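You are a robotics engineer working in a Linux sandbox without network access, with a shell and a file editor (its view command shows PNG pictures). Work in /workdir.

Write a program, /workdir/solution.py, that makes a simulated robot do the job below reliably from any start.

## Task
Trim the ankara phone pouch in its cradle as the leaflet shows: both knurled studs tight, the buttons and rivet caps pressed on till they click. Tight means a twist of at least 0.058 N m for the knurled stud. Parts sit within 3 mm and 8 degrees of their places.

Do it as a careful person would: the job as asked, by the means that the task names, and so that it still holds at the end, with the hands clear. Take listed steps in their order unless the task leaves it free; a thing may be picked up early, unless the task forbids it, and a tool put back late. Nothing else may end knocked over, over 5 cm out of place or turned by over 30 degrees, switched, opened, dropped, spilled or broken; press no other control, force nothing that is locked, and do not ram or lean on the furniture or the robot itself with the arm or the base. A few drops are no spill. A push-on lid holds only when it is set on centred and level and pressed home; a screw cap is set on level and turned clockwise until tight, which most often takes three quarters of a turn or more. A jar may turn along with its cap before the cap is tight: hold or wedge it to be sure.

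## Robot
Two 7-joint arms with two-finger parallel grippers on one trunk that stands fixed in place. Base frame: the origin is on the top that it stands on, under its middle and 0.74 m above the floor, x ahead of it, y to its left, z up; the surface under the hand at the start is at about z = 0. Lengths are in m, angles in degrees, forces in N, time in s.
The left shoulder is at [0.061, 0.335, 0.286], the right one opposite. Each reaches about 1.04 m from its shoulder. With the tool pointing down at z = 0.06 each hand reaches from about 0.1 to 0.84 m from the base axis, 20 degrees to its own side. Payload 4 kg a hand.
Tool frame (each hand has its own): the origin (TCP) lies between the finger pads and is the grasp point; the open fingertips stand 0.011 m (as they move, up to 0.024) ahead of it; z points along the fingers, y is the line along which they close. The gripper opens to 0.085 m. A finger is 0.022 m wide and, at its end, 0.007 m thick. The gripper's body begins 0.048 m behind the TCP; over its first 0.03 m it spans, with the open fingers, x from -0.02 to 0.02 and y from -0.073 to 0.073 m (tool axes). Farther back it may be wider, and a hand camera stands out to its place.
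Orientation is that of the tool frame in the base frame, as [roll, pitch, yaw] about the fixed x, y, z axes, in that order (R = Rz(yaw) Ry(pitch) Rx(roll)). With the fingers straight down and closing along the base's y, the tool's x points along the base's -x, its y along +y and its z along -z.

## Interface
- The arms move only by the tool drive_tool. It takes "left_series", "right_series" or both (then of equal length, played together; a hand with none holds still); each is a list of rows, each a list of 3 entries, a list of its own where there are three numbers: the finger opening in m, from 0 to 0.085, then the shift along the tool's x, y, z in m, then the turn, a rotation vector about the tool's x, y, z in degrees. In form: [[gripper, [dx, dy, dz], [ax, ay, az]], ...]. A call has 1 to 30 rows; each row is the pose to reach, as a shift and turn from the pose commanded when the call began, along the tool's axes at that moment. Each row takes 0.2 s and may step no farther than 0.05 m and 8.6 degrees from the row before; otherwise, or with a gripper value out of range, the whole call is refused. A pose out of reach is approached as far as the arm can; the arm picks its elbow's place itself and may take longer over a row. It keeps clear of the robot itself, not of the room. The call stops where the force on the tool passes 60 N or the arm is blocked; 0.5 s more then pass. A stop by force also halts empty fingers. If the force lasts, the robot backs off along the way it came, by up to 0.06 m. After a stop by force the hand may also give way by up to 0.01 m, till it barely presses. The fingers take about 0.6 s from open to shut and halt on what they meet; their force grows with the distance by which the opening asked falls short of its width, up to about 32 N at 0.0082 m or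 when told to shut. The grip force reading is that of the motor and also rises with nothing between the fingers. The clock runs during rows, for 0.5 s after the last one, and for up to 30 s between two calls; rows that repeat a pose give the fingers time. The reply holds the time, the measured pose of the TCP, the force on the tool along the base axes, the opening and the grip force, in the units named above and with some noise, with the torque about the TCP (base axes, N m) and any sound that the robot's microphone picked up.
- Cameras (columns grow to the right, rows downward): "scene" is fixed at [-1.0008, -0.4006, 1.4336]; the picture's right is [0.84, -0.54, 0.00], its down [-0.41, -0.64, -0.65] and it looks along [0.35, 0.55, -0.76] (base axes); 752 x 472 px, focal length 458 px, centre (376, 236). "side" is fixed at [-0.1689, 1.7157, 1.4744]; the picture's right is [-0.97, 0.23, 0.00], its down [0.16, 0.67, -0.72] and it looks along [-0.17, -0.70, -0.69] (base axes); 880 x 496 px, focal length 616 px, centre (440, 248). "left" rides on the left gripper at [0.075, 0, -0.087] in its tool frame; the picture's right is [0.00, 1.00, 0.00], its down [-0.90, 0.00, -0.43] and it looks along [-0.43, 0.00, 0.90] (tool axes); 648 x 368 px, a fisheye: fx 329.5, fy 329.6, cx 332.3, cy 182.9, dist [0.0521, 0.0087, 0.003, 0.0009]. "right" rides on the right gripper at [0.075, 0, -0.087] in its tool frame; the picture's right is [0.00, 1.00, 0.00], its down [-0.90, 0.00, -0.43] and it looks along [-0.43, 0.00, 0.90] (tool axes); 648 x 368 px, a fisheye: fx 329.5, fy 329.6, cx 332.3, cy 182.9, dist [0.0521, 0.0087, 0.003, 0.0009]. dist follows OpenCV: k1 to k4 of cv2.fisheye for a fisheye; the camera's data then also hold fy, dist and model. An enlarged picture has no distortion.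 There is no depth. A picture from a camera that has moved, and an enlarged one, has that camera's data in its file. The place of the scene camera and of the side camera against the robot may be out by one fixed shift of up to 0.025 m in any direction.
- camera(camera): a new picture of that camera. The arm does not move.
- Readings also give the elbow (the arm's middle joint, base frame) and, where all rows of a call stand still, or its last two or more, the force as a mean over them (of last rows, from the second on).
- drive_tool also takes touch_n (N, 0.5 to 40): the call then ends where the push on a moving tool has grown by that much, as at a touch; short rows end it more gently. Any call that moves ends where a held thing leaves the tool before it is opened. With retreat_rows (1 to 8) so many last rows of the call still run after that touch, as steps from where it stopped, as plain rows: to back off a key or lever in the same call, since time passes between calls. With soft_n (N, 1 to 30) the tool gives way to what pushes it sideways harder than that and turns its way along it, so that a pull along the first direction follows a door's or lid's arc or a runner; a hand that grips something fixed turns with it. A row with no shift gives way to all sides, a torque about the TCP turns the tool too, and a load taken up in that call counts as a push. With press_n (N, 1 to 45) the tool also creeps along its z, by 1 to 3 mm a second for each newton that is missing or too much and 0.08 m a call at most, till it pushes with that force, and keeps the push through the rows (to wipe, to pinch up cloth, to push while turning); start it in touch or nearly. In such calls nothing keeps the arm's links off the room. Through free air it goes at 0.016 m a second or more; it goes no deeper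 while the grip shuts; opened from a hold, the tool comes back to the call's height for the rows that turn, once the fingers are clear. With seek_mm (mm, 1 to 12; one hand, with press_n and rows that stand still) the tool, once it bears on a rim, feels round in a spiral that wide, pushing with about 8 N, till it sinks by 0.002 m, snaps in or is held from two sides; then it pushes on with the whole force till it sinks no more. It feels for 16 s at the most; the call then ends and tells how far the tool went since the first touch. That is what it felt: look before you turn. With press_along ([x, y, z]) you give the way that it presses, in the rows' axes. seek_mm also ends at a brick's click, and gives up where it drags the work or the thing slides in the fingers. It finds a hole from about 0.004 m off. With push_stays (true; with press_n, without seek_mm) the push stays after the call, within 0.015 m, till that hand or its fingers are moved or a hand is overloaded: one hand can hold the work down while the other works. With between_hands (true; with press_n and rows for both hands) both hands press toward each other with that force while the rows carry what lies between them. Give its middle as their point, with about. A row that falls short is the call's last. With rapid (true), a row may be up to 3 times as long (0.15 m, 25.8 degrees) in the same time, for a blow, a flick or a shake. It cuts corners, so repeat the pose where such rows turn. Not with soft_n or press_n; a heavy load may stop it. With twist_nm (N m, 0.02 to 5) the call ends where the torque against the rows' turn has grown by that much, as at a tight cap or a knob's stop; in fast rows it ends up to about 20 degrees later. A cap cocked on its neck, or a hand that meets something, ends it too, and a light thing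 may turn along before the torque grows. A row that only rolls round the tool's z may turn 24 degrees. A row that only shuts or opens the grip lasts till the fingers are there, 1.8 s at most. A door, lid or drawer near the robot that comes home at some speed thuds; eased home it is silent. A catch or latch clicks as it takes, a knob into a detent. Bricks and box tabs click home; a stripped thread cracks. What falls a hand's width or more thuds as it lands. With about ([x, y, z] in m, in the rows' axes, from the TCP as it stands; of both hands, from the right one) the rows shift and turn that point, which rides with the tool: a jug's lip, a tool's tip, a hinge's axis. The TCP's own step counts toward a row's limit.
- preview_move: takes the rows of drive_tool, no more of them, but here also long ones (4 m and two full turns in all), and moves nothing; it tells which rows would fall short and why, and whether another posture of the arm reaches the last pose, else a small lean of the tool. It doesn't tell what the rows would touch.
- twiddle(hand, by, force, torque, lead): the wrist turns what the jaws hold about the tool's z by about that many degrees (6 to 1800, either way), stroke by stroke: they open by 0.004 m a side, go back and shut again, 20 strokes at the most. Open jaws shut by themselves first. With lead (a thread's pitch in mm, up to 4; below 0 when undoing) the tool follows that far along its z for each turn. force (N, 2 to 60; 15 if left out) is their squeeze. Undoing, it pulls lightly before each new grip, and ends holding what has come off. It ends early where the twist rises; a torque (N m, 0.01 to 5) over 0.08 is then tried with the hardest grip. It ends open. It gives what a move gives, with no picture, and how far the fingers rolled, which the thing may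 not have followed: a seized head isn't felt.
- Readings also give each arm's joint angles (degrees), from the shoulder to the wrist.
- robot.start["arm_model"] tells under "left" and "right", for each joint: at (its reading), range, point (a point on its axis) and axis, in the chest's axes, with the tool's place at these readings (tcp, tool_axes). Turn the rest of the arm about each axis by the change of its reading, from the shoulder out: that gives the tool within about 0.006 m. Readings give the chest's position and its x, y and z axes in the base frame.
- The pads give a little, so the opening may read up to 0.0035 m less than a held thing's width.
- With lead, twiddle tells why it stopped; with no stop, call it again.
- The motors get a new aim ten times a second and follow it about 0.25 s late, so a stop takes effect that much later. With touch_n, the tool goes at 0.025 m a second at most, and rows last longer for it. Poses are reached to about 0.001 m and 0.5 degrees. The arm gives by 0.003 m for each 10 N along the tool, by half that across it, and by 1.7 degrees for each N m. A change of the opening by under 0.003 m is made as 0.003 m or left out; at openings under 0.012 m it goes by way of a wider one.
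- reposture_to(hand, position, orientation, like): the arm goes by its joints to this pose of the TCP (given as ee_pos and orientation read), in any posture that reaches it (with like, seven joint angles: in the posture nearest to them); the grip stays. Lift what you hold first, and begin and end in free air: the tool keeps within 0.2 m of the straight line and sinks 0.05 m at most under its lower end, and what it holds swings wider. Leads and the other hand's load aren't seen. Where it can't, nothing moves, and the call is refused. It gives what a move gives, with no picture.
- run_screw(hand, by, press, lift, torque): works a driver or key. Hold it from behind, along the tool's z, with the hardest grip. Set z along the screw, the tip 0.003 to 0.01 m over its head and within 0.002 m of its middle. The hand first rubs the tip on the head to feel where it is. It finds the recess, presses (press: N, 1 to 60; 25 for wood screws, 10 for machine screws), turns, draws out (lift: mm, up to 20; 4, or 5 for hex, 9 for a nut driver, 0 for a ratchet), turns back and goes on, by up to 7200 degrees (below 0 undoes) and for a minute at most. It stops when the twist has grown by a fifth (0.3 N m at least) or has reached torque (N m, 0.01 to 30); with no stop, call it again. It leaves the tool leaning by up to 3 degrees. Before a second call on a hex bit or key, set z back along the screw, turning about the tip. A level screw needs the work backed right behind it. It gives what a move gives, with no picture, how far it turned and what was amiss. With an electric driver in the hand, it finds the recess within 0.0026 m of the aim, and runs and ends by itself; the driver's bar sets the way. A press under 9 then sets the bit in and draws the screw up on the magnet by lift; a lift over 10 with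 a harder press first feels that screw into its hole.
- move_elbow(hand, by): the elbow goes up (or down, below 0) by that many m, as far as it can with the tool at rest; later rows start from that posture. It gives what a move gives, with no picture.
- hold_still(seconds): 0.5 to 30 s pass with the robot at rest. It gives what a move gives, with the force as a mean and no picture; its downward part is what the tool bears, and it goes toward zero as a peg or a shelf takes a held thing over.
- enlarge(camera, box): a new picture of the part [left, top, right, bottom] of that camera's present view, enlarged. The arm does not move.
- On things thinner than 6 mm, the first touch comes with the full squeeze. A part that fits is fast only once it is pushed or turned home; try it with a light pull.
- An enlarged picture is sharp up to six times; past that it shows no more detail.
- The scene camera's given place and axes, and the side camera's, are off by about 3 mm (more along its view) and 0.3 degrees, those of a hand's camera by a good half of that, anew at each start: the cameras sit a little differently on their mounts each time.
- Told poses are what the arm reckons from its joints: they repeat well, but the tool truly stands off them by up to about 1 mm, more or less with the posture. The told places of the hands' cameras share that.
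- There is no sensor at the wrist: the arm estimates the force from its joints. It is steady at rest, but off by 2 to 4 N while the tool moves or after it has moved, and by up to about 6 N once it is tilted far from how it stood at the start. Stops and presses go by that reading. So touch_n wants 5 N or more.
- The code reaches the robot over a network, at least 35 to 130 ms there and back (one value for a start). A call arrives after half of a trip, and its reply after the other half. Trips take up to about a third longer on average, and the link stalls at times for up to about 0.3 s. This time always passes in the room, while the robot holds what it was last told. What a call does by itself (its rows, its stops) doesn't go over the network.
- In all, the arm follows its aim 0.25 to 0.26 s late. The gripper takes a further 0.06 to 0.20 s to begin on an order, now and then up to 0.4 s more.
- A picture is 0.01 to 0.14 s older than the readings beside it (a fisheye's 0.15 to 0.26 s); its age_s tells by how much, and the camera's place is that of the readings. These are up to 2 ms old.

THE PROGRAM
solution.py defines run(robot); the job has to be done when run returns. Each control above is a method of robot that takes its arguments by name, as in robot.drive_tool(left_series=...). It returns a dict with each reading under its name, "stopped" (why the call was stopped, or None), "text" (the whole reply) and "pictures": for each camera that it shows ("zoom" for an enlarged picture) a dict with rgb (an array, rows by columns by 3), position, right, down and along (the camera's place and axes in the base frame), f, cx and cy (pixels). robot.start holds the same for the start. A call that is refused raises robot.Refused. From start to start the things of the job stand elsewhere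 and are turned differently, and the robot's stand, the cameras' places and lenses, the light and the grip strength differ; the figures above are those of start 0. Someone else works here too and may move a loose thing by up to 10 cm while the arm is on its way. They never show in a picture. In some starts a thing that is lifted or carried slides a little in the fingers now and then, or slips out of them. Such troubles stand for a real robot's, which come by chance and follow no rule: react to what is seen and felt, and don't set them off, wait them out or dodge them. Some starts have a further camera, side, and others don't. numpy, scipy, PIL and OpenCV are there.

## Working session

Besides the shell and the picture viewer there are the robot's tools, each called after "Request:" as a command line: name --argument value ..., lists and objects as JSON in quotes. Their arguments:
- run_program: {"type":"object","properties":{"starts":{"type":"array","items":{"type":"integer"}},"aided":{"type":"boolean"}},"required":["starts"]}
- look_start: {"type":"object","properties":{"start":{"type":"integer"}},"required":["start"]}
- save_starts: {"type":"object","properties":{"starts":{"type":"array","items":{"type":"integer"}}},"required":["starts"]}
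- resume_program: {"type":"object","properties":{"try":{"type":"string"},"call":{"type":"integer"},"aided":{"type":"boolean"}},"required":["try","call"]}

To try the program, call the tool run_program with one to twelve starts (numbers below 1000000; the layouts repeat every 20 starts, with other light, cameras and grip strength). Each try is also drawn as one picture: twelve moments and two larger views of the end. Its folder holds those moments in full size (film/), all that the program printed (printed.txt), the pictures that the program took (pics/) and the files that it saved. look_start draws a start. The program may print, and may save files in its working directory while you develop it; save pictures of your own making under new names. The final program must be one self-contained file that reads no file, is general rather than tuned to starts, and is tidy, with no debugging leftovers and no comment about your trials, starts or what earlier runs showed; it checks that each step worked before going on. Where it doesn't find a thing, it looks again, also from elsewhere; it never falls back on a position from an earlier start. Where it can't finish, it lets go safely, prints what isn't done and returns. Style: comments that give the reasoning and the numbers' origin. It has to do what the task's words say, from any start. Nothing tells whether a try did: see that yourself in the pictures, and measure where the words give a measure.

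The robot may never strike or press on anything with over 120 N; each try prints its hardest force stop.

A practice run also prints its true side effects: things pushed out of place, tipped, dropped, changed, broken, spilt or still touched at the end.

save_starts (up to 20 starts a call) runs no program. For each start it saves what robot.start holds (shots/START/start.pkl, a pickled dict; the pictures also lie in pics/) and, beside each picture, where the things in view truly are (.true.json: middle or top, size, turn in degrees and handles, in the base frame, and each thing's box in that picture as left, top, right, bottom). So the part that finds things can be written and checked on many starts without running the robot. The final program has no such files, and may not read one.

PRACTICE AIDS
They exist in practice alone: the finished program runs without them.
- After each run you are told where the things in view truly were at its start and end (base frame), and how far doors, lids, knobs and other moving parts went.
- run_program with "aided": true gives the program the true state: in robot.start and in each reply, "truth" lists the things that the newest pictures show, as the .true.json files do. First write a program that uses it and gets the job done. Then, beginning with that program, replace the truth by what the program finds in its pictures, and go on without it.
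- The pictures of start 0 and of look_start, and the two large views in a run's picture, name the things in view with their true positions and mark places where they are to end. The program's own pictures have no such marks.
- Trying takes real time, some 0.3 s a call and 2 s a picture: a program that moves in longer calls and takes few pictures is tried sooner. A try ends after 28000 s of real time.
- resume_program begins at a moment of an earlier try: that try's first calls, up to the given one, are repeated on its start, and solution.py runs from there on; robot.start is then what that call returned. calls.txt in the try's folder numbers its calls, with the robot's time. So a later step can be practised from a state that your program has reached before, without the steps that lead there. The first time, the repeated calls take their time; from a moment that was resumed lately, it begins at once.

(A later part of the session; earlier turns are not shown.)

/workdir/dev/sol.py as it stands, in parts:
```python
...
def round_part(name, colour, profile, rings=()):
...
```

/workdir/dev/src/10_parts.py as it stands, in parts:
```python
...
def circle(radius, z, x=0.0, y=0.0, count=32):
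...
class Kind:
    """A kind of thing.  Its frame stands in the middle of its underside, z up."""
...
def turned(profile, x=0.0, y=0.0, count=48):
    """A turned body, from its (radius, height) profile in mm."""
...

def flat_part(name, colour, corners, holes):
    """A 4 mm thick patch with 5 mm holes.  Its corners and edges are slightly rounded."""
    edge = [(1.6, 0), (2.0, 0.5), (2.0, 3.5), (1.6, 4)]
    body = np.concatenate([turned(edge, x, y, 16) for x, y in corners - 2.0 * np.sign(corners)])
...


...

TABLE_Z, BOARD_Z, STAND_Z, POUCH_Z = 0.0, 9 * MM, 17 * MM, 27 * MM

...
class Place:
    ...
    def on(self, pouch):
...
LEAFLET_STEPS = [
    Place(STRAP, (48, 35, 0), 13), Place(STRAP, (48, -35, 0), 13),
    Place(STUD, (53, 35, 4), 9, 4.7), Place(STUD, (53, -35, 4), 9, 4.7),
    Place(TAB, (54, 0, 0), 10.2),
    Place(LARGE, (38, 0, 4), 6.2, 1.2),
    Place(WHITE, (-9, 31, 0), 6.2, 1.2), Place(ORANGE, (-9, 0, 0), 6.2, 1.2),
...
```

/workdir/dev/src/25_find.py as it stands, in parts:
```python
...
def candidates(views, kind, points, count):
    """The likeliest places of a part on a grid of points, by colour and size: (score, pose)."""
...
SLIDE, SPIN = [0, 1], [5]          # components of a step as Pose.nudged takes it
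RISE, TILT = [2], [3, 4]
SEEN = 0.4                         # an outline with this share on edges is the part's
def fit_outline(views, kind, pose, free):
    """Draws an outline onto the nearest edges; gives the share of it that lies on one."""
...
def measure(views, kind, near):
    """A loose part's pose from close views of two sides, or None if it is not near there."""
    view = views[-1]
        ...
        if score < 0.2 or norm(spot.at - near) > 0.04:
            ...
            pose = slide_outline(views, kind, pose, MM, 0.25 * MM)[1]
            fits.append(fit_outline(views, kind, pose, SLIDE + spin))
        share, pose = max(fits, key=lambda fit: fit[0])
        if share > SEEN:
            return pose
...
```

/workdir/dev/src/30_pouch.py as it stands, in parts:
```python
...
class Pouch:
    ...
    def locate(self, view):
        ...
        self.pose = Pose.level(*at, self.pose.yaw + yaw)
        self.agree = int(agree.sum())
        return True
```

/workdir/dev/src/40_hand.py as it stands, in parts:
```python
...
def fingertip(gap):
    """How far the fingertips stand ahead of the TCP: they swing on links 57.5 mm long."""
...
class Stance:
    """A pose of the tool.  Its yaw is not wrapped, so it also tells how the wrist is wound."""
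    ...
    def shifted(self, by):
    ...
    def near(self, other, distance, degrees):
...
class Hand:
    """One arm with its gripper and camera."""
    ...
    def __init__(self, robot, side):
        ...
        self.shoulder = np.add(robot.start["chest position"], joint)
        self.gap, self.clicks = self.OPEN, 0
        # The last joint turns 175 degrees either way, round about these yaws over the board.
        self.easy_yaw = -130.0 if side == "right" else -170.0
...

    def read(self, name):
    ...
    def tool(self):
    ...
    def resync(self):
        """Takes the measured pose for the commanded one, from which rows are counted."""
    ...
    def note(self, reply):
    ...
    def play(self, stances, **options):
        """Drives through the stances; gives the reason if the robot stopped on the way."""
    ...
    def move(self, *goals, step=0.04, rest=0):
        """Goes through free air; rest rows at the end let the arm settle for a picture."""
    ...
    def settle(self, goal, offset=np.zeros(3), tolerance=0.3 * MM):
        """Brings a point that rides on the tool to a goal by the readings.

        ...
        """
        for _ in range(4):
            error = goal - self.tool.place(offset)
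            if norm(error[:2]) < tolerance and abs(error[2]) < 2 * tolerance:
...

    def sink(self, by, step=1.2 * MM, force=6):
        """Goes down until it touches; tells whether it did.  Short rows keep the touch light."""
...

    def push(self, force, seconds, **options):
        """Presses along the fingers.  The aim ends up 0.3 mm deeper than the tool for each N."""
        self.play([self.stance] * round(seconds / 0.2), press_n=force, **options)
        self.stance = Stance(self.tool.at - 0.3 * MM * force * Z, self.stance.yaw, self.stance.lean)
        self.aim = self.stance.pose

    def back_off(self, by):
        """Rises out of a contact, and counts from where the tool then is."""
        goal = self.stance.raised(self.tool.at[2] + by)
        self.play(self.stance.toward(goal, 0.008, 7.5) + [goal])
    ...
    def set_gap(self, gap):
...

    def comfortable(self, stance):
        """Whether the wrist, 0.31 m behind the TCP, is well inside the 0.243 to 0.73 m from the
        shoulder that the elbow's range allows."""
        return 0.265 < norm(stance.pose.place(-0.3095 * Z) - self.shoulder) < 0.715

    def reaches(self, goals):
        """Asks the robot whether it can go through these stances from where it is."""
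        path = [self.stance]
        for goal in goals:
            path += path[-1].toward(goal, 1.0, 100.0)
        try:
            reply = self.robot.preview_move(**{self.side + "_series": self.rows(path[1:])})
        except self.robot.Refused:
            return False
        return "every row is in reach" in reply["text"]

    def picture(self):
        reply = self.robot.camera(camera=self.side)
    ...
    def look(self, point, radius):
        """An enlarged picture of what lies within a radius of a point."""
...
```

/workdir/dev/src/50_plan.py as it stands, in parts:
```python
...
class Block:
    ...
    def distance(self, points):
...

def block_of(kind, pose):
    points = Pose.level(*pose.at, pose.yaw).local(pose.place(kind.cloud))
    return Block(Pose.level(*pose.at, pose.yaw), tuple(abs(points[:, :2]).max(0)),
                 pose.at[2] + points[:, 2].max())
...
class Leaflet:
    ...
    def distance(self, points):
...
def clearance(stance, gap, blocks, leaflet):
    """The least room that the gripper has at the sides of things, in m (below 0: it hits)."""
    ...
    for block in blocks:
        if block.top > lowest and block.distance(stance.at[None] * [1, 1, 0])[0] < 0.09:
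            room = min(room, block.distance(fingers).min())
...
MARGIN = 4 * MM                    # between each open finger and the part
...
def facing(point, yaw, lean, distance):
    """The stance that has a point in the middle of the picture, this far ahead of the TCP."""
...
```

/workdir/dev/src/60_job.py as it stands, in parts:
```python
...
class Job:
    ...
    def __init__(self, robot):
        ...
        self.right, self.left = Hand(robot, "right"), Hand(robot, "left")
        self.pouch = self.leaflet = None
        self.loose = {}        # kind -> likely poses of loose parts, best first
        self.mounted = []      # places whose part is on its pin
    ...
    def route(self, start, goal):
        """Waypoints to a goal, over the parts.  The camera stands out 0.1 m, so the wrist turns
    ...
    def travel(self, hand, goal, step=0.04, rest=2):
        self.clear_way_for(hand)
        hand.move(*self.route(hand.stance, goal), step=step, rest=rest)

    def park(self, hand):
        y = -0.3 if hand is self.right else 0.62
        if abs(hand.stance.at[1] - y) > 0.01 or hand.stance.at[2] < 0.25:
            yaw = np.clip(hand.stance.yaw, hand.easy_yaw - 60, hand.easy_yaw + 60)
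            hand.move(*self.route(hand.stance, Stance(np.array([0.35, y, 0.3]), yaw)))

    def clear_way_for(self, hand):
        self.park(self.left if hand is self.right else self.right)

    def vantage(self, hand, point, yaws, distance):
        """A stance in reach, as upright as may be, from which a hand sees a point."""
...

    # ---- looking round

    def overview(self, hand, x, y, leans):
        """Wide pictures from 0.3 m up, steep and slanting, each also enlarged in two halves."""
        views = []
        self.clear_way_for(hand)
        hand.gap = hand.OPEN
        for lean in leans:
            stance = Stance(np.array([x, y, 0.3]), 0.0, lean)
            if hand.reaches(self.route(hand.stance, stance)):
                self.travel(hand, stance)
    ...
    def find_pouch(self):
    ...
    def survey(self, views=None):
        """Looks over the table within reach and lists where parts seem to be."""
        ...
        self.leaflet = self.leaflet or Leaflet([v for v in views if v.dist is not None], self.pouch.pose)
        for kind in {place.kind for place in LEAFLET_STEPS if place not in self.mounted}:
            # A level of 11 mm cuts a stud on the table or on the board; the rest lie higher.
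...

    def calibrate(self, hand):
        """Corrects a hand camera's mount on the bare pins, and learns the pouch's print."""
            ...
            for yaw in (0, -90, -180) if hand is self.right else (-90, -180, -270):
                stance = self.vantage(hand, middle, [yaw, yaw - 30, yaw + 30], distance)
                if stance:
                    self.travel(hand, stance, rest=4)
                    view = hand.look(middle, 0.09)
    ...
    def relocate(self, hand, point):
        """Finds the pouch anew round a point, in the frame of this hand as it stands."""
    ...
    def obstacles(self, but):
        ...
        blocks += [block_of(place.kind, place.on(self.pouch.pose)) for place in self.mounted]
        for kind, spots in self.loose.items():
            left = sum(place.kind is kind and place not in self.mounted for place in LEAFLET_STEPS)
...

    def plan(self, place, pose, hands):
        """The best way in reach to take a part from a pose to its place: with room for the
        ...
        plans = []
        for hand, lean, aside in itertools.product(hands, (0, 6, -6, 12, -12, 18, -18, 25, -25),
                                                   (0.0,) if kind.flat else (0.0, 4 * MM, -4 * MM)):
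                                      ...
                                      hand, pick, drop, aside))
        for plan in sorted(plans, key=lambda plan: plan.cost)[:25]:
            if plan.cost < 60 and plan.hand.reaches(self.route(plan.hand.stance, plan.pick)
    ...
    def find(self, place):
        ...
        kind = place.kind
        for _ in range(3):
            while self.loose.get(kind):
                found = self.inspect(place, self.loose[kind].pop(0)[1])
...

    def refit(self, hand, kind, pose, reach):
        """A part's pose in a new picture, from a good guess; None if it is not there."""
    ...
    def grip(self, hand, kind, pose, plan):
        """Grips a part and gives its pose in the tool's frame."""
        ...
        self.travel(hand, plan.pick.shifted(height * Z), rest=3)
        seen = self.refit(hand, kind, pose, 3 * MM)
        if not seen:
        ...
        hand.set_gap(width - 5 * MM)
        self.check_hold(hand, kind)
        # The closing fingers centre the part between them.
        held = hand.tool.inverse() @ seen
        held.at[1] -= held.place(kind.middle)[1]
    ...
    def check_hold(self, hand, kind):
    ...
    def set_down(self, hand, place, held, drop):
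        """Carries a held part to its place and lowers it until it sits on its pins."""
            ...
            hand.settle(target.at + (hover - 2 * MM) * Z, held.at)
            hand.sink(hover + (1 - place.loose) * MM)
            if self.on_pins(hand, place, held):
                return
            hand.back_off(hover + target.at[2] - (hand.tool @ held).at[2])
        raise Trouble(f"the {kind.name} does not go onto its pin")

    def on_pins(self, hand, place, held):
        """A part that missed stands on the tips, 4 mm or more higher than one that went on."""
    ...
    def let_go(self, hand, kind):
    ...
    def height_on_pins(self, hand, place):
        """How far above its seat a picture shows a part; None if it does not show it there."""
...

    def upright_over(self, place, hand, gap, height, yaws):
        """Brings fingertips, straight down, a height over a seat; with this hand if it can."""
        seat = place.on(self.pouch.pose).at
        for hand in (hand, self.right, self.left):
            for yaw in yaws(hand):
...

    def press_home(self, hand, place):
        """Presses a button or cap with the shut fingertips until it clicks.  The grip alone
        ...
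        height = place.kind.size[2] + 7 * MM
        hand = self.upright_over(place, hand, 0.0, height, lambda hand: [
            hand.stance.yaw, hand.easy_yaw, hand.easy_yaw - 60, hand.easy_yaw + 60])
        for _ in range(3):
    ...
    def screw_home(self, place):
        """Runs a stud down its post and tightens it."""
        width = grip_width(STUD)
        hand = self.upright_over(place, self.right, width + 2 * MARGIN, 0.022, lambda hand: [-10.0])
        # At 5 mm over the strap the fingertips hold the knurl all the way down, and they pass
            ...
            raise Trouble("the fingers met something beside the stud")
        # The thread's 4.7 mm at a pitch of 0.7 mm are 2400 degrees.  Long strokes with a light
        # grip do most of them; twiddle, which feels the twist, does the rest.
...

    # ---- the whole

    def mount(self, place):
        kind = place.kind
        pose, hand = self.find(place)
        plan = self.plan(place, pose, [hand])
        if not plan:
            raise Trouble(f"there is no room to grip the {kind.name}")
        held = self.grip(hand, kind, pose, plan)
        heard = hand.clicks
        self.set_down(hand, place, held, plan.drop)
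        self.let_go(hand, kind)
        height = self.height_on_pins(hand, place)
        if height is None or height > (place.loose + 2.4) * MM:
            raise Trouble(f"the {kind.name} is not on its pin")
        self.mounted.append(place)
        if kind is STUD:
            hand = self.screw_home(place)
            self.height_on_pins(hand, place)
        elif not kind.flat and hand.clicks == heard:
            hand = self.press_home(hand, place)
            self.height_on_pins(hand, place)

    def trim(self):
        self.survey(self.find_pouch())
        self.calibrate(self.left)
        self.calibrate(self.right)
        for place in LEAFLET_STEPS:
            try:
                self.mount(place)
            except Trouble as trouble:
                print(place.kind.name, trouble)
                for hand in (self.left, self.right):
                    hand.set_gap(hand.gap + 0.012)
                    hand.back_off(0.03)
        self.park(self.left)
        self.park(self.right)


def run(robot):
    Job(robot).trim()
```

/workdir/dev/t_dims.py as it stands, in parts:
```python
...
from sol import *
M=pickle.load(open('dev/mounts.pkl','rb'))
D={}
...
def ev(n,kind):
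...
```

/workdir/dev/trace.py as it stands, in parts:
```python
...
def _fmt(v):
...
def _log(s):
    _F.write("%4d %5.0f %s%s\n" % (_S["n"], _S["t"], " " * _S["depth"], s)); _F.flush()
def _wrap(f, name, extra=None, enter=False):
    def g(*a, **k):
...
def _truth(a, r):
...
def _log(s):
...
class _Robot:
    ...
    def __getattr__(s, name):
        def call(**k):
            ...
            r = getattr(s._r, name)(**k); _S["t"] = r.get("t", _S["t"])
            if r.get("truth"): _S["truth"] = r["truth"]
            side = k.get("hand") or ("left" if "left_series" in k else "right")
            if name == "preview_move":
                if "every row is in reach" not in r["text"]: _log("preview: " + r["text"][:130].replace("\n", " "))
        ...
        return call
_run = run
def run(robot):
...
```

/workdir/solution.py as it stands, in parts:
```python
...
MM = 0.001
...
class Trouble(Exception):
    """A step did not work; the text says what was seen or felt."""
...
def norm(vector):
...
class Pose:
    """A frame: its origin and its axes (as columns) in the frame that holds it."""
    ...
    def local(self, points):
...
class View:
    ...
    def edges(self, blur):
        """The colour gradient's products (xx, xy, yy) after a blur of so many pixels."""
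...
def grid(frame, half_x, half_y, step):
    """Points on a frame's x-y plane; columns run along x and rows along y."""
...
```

```bash
cd /workdir; cat > dev/t_dims2.py <<'E'
from t_dims import *
def dome(R,h1,H,b=0.0):
    return [(R-b,0),(R,b)]+[(max(R*math.cos(a),0.1),h1+(H-h1)*math.sin(a)) for a in np.radians(range(0,91,15))]
for n,R,H,hs in (('large',13.5,11,(6,7,8,9)),('green cov',10.5,10,(5,6,7,8)),('white',10.5,10,(6,7,8)),('rivet',7,8.4,(3,4,5,6))):
    for h1 in hs:
        for b in (0,0.6):
            print(n,h1,b,ev(n,round_part('x','x',dome(R,h1,H,b))))
for r in (7.2,7.35,7.5):
  for hr in (2.2,2.35,2.5):
    print('stud',r,hr,ev('stud',round_part("s", "yellow", [(4.5, 0), (r-.3, 3), (r, 3.5), (r, 11.4), (r-.3, 12)],[(hr, 12, 1)])))
E
cd dev; sed -i "s#open('dev/mounts.pkl'#open('/workdir/dev/mounts.pkl'#" t_dims.py; python3 t_dims2.py
```

```text
large 6 0 q 0.56 (min 0.50) q4 0.82 dz 3.7+-0.2 med 0.115 slide 0.554
large 6 0.6 q 0.59 (min 0.56) q4 0.81 dz 4.6+-0.2 med 0.080 slide 0.546
large 7 0 q 0.79 (min 0.73) q4 0.82 dz 1.6+-0.2 med 0.131 slide 0.614
large 7 0.6 q 0.62 (min 0.57) q4 0.82 dz 2.4+-0.2 med 0.150 slide 0.585
large 8 0 q 0.83 (min 0.81) q4 0.83 dz -0.6+-0.3 med 0.066 slide 0.656
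large 8 0.6 q 0.83 (min 0.82) q4 0.82 dz 0.2+-0.3 med 0.047 slide 0.641
large 9 0 q 0.57 (min 0.54) q4 0.80 dz -3.3+-0.2 med 0.098 slide 0.641
large 9 0.6 q 0.69 (min 0.62) q4 0.83 dz -2.2+-0.2 med 0.143 slide 0.658
green cov 5 0 q 0.69 (min 0.63) q4 0.99 dz 3.3+-0.2 med 0.075 slide 0.737
green cov 5 0.6 q 0.78 (min 0.77) q4 0.78 dz 0.2+-0.2 med 0.037 slide 0.683
green cov 6 0 q 1.00 (min 1.00) q4 1.00 dz 0.6+-0.2 med 0.042 slide 0.779
green cov 6 0.6 q 0.84 (min 0.73) q4 1.00 dz 2.1+-0.2 med 0.112 slide 0.755
green cov 7 0 q 0.78 (min 0.72) q4 1.00 dz -2.0+-0.2 med 0.082 slide 0.760
green cov 7 0.6 q 1.00 (min 1.00) q4 1.00 dz -0.5+-0.2 med 0.042 slide 0.782
green cov 8 0 q 0.63 (min 0.59) q4 0.75 dz -3.5+-2.0 med 0.047 slide 0.664
green cov 8 0.6 q 0.63 (min 0.61) q4 0.99 dz -3.4+-0.2 med 0.049 slide 0.746
white 6 0 q 0.90 (min 0.86) q4 0.91 dz 1.4+-0.2 med 0.108 slide 0.637
white 6 0.6 q 0.68 (min 0.62) q4 0.91 dz 3.0+-0.2 med 0.096 slide 0.613
white 7 0 q 0.90 (min 0.84) q4 0.91 dz -1.2+-0.2 med 0.112 slide 0.636
white 7 0.6 q 0.91 (min 0.87) q4 0.91 dz 0.3+-0.2 med 0.040 slide 0.643
white 8 0 q 0.61 (min 0.51) q4 0.74 dz -3.1+-2.2 med 0.047 slide 0.554
white 8 0.6 q 0.66 (min 0.63) q4 0.90 dz -2.6+-0.1 med 0.089 slide 0.619
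rivet 3 0 q 0.85 (min 0.69) q4 0.86 dz 0.1+-1.2 med 0.127 slide 0.593
rivet 3 0.6 q 0.80 (min 0.62) q4 0.82 dz 1.5+-1.0 med 0.162 slide 0.587
rivet 4 0 q 0.78 (min 0.73) q4 0.85 dz -2.3+-1.5 med 0.132 slide 0.594
rivet 4 0.6 q 0.82 (min 0.71) q4 0.85 dz -1.2+-1.1 med 0.129 slide 0.594
rivet 5 0 q 0.68 (min 0.51) q4 0.84 dz -4.7+-1.9 med 0.118 slide 0.581
rivet 5 0.6 q 0.73 (min 0.58) q4 0.86 dz -3.6+-1.2 med 0.141 slide 0.591
rivet 6 0 q 0.58 (min 0.49) q4 0.80 dz -6.2+-1.9 med 0.134 slide 0.539
rivet 6 0.6 q 0.62 (min 0.48) q4 0.84 dz -6.0+-1.9 med 0.107 slide 0.566
stud 7.2 2.2 q 0.72 (min 0.59) q4 0.73 dz 0.3+-1.3 med 0.133 slide 0.618
stud 7.2 2.35 q 0.71 (min 0.59) q4 0.73 dz -0.8+-1.7 med 0.102 slide 0.624
stud 7.2 2.5 q 0.64 (min 0.60) q4 0.68 dz -2.0+-1.7 med 0.174 slide 0.620
stud 7.35 2.2 q 0.69 (min 0.62) q4 0.72 dz -2.3+-1.8 med 0.153 slide 0.612
stud 7.35 2.35 q 0.70 (min 0.63) q4 0.73 dz -2.9+-2.1 med 0.136 slide 0.618
stud 7.35 2.5 q 0.60 (min 0.52) q4 0.73 dz -4.2+-1.9 med 0.205 slide 0.614
stud 7.5 2.2 q 0.63 (min 0.59) q4 0.67 dz -4.8+-1.3 med 0.157 slide 0.599
stud 7.5 2.35 q 0.63 (min 0.57) q4 0.73 dz -5.3+-2.1 med 0.138 slide 0.605
stud 7.5 2.5 q 0.57 (min 0.52) q4 0.71 dz -5.9+-2.3 med 0.205 slide 0.600
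```

```bash
cd /workdir; python3 - <<'E'
import re
p='dev/src/10_parts.py'; s=open(p).read()
a=s.index('def flat_part'); b=s.index('TABLE_Z, BOARD_Z')
s=s[:a]+'''def domed(radius, height, dome):
    """The profile of a button or cap: a drum, its lower edge broken, under an elliptic dome."""
    return [(radius - 0.5, 0), (radius, 0.5)] + [
        (radius * math.cos(a) + 0.01, height - dome * (1 - math.sin(a)))
        for a in np.radians(range(0, 91, 15))]


def flat_part(name, colour, corners, holes, rounding):
    """A 4 mm thick patch with 5 mm holes and rounded edges."""
    edge = [(1.6 + rounding * math.sin(a), z + side * rounding * (1 - math.cos(a)))
            for z, side in ((0, 1), (4, -1)) for a in np.radians([0, 45, 90])]
    body = np.concatenate([turned(edge, x, y, 16)
                           for x, y in corners - (1.6 + rounding) * np.sign(corners)])
    return Kind(name, colour, [body], [(circle(2.5, 4, x, y, 16), 1) for x, y in holes], True)


def rectangle(half_x, half_y):
    return [(half_x, half_y), (-half_x, half_y), (-half_x, -half_y), (half_x, -half_y)]


STRAP = flat_part("strap loop", "navy", rectangle(24, 10), [(-17, 0), (5, 0)], 0.4)
TAB = flat_part("closing tab", "yellow", [(34, 20), (-21.5, 20), (-34, 13), (-34, -13),
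                                          (-21.5, -20), (34, -20)], [(-16, 0), (22, 0)], 1.1)
BAND = flat_part("pocket band", "navy", rectangle(24, 45), [(0, 34), (0, -34)], 1.4)
STUD = round_part("knurled stud", "yellow", [(4.5, 0), (7.0, 3), (7.25, 3.5), (7.25, 11.4), (7.0, 12)],
                  [(2.3, 12, 1), (2.9, 0, -1), (4.0, 0, -1)])
LARGE = round_part("large button", "navy", domed(13.5, 11, 3))
WHITE, ORANGE, GREEN = (round_part(colour + " button", colour, domed(10.5, 10, 3))
                        for colour in ("white", "orange", "green"))
CAP = round_part("rivet cap", "chrome", domed(7, 8.4, 4.8))

'''+s[b:]
open(p,'w').write(s)

p='dev/src/40_hand.py'; s=open(p).read()
a=s.index('    def push(self'); b=s.index('    def back_off')
s=s[:a]+'''    def push(self, force, seconds, **options):
        """Presses straight down, then takes the load off: the arm has given 0.3 mm for each N."""
        self.play([self.stance] * round(seconds / 0.2), press_n=force,
                  press_along=(-Z @ self.aim.axes).tolist(), **options)
        self.stance = Stance(self.tool.at - 0.3 * MM * force * Z, self.stance.yaw, self.stance.lean)
        self.aim = self.stance.pose
        self.back_off(0.0)

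'''+s[b:]
a=s.index('    def comfortable'); b=s.index('    def reaches')
s=s[:a]+'''    def comfortable(self, stance):
        """Whether the wrist, 0.31 m behind the TCP, is well inside the 0.243 to 0.73 m from the
        shoulder that the elbow allows, and the last joint well inside its 175 degrees."""
        wrist = stance.pose.place(-0.3095 * Z) - self.shoulder
        roll = 180 + stance.yaw - math.degrees(math.atan2(wrist[1], wrist[0]))
        return 0.265 < norm(wrist) < 0.71 and abs(roll) < 155

    def unwind(self):
        """Goes by the joints to the posture that the arm began in."""
        start, side = self.robot.start, self.side
        self.note(self.robot.reposture_to(hand=side, position=list(start[side + "_ee_pos"]),
                                          orientation=list(start[side + "_orientation"]),
                                          like=list(start[side + "_joint angles"])))
        self.stance = Stance(self.stance.at, 0.0)
        self.resync()

'''+s[b:]
s=s.replace('''        for _ in range(4):
            error = goal''','''        for _ in range(3):
            error = goal''')
s=s.replace("self.gap, self.clicks = self.OPEN, 0","self.gap, self.clicks = self.OPEN, 0\n        self.load = None       # the kind of part in the fingers, and its pose in the tool's frame")
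open(p,'w').write(s)

p='dev/src/30_pouch.py'; s=open(p).read()
s=s.replace("        self.agree = int(agree.sum())\n","")
open(p,'w').write(s)

p='dev/src/25_find.py'; s=open(p).read()
s=s.replace('''            fits.append(fit_outline(views, kind, pose, SLIDE + spin))
        share, pose = max(fits, key=lambda fit: fit[0])
        if share > SEEN:''','''            fits.append(fit_outline(views, kind, pose, SLIDE + spin))
        share, pose = max(fits, key=lambda fit: fit[0])
        if fit_outline(views, kind, pose, SLIDE + RISE + SPIN)[0] > SEEN:''')
open(p,'w').write(s)

p='dev/src/60_job.py'; s=open(p).read()
a=s.index('    def park(self'); b=s.index('    def clear_way_for')
s=s[:a]+'''    def park(self, hand):
        """Takes a hand up and out to its own side."""
        goal = Stance(np.array([0.35, -0.3 if hand is self.right else 0.62, 0.3]), hand.easy_yaw + 40)
        if not hand.stance.near(goal, 0.02, 10):
            hand.move(*self.route(hand.stance, goal))

'''+s[b:]
a=s.index('    def vantage'); b=s.index('    # ---- looking round')
s=s[:a]+'''    def in_reach(self, hand, *stances):
        """Whether a hand can travel to these stances in turn, once the other has made way."""
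        if not all(hand.comfortable(stance) for stance in stances):
            return False
        self.clear_way_for(hand)
        legs = zip((hand.stance, *stances), stances)
        return hand.reaches([point for leg in legs for point in self.route(*leg)])

    def vantage(self, hand, point, yaws, distance, sidestep=0.0):
        """A stance in reach, as upright as may be, from which a hand sees a point, and one
        beside it."""
        for lean, yaw, side in itertools.product((0, 10, -10, 20, -20), yaws, {sidestep, -sidestep}):
            stance = facing(point, yaw, lean, distance)
            pair = stance.shifted(side * stance.pose.axes[:, 1]), stance
            if (all(clearance(s, hand.OPEN, [], self.leaflet) > 0.015 for s in pair)
                    and self.in_reach(hand, *pair)):
                return pair
        return None

'''+s[b:]
s=s.replace('''            stance = Stance(np.array([x, y, 0.3]), 0.0, lean)
            if hand.reaches(self.route(hand.stance, stance)):''','''            stance = Stance(np.array([x, y, 0.3]), 0.0 if hand is self.right else -15.0, lean)
            if self.in_reach(hand, stance):''')
s=s.replace('''        views = []
        self.clear_way_for(hand)
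        hand.gap = hand.OPEN
        for lean in leans:''','''        views = []
        for lean in leans:''')
s=s.replace('''            if self.in_reach(hand, stance):
                self.travel(hand, stance)
                views +=''','''            if self.in_reach(hand, stance):
                hand.gap = hand.OPEN
                self.travel(hand, stance)
                views +=''')
a=s.index("        for kind in {place.kind for place in LEAFLET_STEPS"); b=s.index("    def calibrate")
s=s[:a]+'''        # Large parts come first and claim their ground: a corner of the band looks like a strap.
        claimed = [(place.kind, place.on(self.pouch.pose)) for place in self.mounted]
        for kind in sorted({place.kind for place in LEAFLET_STEPS}, key=lambda k: -k.size.prod()):
            # A level of 11 mm cuts a stud on the table or on the board; the rest lie higher.
            level = Pose.level(x + 0.06, y - 0.06, 11 * MM if kind is STUD else 21 * MM)
            points = grid(level, 0.3, 0.48, 3 * MM if kind.flat else 1.5 * MM)
            found = candidates(views, kind, points, 14) if self.wanted(kind) else []
            self.loose[kind] = [pose for _, pose in found if self.is_free(kind, pose.at, claimed)][:5]
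            claimed += [(kind, pose) for pose in self.loose[kind][:self.wanted(kind)]]

    def wanted(self, kind):
        return sum(place.kind is kind and place not in self.mounted for place in LEAFLET_STEPS)

    def is_free(self, kind, point, claimed):
        """Rules out the leaflet's own pictures, and parts of this colour that are known."""
        x, y, _ = self.leaflet.foot.local(point)
        return not (x > -4 * MM and abs(y) < 0.225 + 0.3 * x) and not any(
            other.colour == kind.colour and block_of(other, pose).gap_to(point) < 4 * MM
            for other, pose in claimed)

'''+s[b:]
s=s.replace('''        self.clear_way_for(hand)
        hand.gap = hand.OPEN
        middle = self.pouch''','''        hand.gap = hand.OPEN
        middle = self.pouch''')
s=s.replace('''                stance = self.vantage(hand, middle, [yaw, yaw - 30, yaw + 30], distance)
                if stance:
                    self.travel(hand, stance, rest=4)''','''                stances = self.vantage(hand, middle, [yaw, yaw - 30, yaw + 30], distance)
                if stances:
                    self.travel(hand, stances[0], rest=4)''')
a=s.index("        for kind, spots in self.loose.items():"); b=s.index("    def plan(self")
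s=s[:a]+'''        for kind, poses in self.loose.items():
            blocks += [block_of(kind, pose.shifted(-4 * MM * Z)) for pose in poses[:self.wanted(kind)]
                       if norm((pose.at - but)[:2]) > 14 * MM]
        return blocks

'''+s[b:]
s=s.replace("def plan(self, place, pose, hands):","def plan(self, place, pose):")
s=s.replace("itertools.product(hands, (0, 6, -6, 12, -12, 18, -18, 25, -25),","itertools.product(self.hands, (0, 6, -6, 12, -12, 18, -18, 25, -25),")
s=s.replace("        self.pouch = self.leaflet = None\n","        self.hands = self.right, self.left\n        self.pouch = self.leaflet = None\n")
a=s.index("        for plan in sorted(plans"); b=s.index("    def refit")
s=s[:a]+'''        plans = sorted((plan for plan in plans if plan.cost < 60), key=lambda plan: plan.cost)
        for hand in dict.fromkeys(plan.hand for plan in plans):
            own = [plan for plan in plans if plan.hand is hand]
            # Plans of like cost are much alike, so after the first few only some are tried.
            for plan in own[:4] + own[4::max(1, len(own) // 20)]:
                if self.in_reach(hand, plan.pick, plan.drop):
                    return plan
        raise Trouble(f"there is no room to grip the {kind.name}")

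    # ---- taking a part

    def inspect(self, kind, guess):
        """A part's pose from two close pictures 60 mm apart, or None if it is not there."""
        point = guess.at
        for hand in sorted(self.hands, key=lambda hand: abs(norm(point - hand.shoulder) - 0.45)):
            yaws = hand.easy_yaw + np.array([0, 45, -45, 90, -90, 135, -135])
            stances = self.vantage(hand, point, yaws, 0.09, 0.06)
            if stances:
                hand.gap, views = hand.OPEN, []
                for stance in stances:
                    self.travel(hand, stance, rest=3)
                    views.append(hand.look(point, 0.022 + 0.55 * kind.size.max()))
                return measure(views, kind, point)
        return None

    def find(self, kind):
        """The pose of a loose part."""
        for _ in range(3):
            while self.loose[kind]:
                pose = self.inspect(kind, self.loose[kind][0])
                if pose:
                    return pose
                self.loose[kind].pop(0)
            self.survey()
        raise Trouble(f"no {kind.name} is to be seen")

'''+s[b:]
s=s.replace("seen = self.refit(hand, kind, pose, 3 * MM)","seen = self.refit(hand, kind, pose, 4.5 * MM)")
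s=s.replace('''        self.check_hold(hand, kind)
        # The closing''','''        self.check_hold(hand, kind)
        self.loose[kind] = [other for other in self.loose[kind] if norm((other.at - seen.at)[:2]) > 0.02]
        # The closing''')
s=s.replace('''            hand.sink(hover + (1 - place.loose) * MM)
            if self.on_pins''','''            hand.sink(hover + (1 - place.loose) * MM)
            if not self.on_pins(hand, place, held):
                # The rim has caught on the pin's tip: feel round for the hole.
                hand.push(12, 1.0, seek_mm=3)
            if self.on_pins''')
a=s.index("        for hand in (hand, self.right, self.left):"); b=s.index("    def press_home")
s=s[:a]+'''        for hand in dict.fromkeys((hand, *self.hands)):
            for yaw in (hand.stance.yaw, *(hand.easy_yaw + np.array([0, -60, 60]))):
                stance = Stance(seat + (height + fingertip(gap)) * Z, yaw)
                if (hand.comfortable(Stance(stance.at, yaw + 60))
                        and hand.comfortable(Stance(stance.at, yaw - 60))
                        and self.in_reach(hand, stance, stance.shifted(-0.012 * Z))):
                    hand.gap = gap
                    self.travel(hand, stance, rest=3)
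                    self.relocate(hand, seat)
                    return hand
        raise Trouble(f"no hand reaches straight down on the {place.kind.name}")

'''+s[b:]
s=s.replace("def upright_over(self, place, hand, gap, height, yaws):","def upright_over(self, place, hand, gap, height):")
s=s.replace('''height, lambda hand: [
            hand.stance.yaw, hand.easy_yaw, hand.easy_yaw - 60, hand.easy_yaw + 60])''','height)')
s=s.replace("0.022, lambda hand: [-10.0])","0.022)")
a=s.index("        # The thread's 4.7 mm"); b=s.index("    # ---- the whole")
s=s[:a]+'''        # The thread's 4.7 mm at a pitch of 0.7 mm are 2400 degrees.  The twist asked for is about
        # twice the 0.058 N m that count as tight, and it has to come up twice running.
        stance, stops = hand.stance, 0
        for _ in range(10):
            hand.settle(axis)
            hand.set_gap(width - 3.5 * MM)
            stopped = hand.twiddle(by=720, force=20, torque=0.11, lead=0.7)
            hand.set_gap(width + 1.5 * MARGIN)
            hand.move(Stance(hand.stance.at, stance.yaw))
            stops = stops + 1 if "rose to the torque" in str(stopped) else 0
            if stops == 2:
                hand.back_off(0.02)
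                return hand
        raise Trouble("the stud does not come tight")

'''+s[b:]
a=s.index("    def mount(self"); 
s=s[:a]+'''    def mount(self, place):
        kind = place.kind
        pose = self.find(kind)
        plan = self.plan(place, pose)
        hand = plan.hand
        held = self.grip(hand, kind, pose, plan)
        heard = hand.clicks
        self.set_down(hand, place, held, plan.drop)
        self.let_go(hand, kind)
        height = self.height_on_pins(hand, place)
        if height is None or height > (place.loose + 2.4) * MM:
            raise Trouble(f"the {kind.name} is not on its pin")
        self.mounted.append(place)
        if kind is STUD:
            hand = self.screw_home(place)
            self.height_on_pins(hand, place)
        elif not kind.flat and hand.clicks == heard:
            hand = self.press_home(hand, place)
            self.height_on_pins(hand, place)

    def recover(self):
        for hand in self.hands:
            if hand.stance.at[2] < 0.2:
                hand.set_gap(hand.gap + 0.012)
                hand.back_off(0.03)
        self.survey()

    def trim(self):
        self.survey(self.find_pouch())
        self.calibrate(self.left)
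        self.calibrate(self.right)
        for place in LEAFLET_STEPS:
            for _ in range(2):
                try:
                    if place not in self.mounted:
                        self.mount(place)
                except Trouble as trouble:
                    print(place.kind.name, str(trouble)[-60:])
                    self.recover()
        for hand in self.hands:
            self.park(hand)


def run(robot):
    Job(robot).trim()
'''
open(p,'w').write(s)

p='dev/src/40_hand.py'; s=open(p).read()
s=s.replace('''    def comfortable(self''','''    def twiddle(self, **options):
        """Turns what the fingers hold, stroke by stroke; gives the reason if it ended early."""
        stopped = self.note(self.robot.twiddle(hand=self.side, **options))
        self.resync()
        return stopped

    def comfortable(self''')
open(p,'w').write(s)

p='dev/src/50_plan.py'; s=open(p).read()
s=s.replace('''

def block_of''','''
    def gap_to(self, point):
        """How far beside the box a point is, seen from above."""
        return self.distance(np.array([[*point[:2], -1.0]]))[0]


def block_of''')
s=s.replace("block.distance(stance.at[None] * [1, 1, 0])[0] < 0.09","block.gap_to(stance.at) < 0.09")
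open(p,'w').write(s)

p='dev/trace.py'; s=open(p).read()
s=s.replace('''def _wrap(f, name''','''_move = Hand.move
def _mv(s, *g, **k):
    try: _move(s, *g, **k)
    except Trouble: _log("move failed: aim %s at %s joints %s" % (_fmt(g[-1]), _fmt(s.stance), s.read("joint angles"))); raise
Hand.move = _mv
def _wrap(f, name''')
s=s.replace('''_run = run''','''_survey = Job.survey
def _sv(s, *a):
    _survey(s, *a)
    for k, ps in s.loose.items():
        if ps: _log("  loose %s %s%s" % (_fmt(k), " ".join("(%.0f,%.0f)" % tuple(p.at[:2] * 1000) for p in ps), _truth([k], 0)))
Job.survey = _sv
_run = run''')
s=s.replace('''if r.get("truth"): _S["truth"] = r["truth"]''','''if r.get("truth"):
                names = {t["name"] for t in r["truth"]}
                _S["truth"] = list(r["truth"]) + [t for t in _S["truth"] if t["name"] not in names]''')
open(p,'w').write(s)
E
dev/build.sh dev/trace.py; python3 -m pyflakes solution.py 2>/dev/null | head; python3 -c "import solution"
```

```text
(no output)
```

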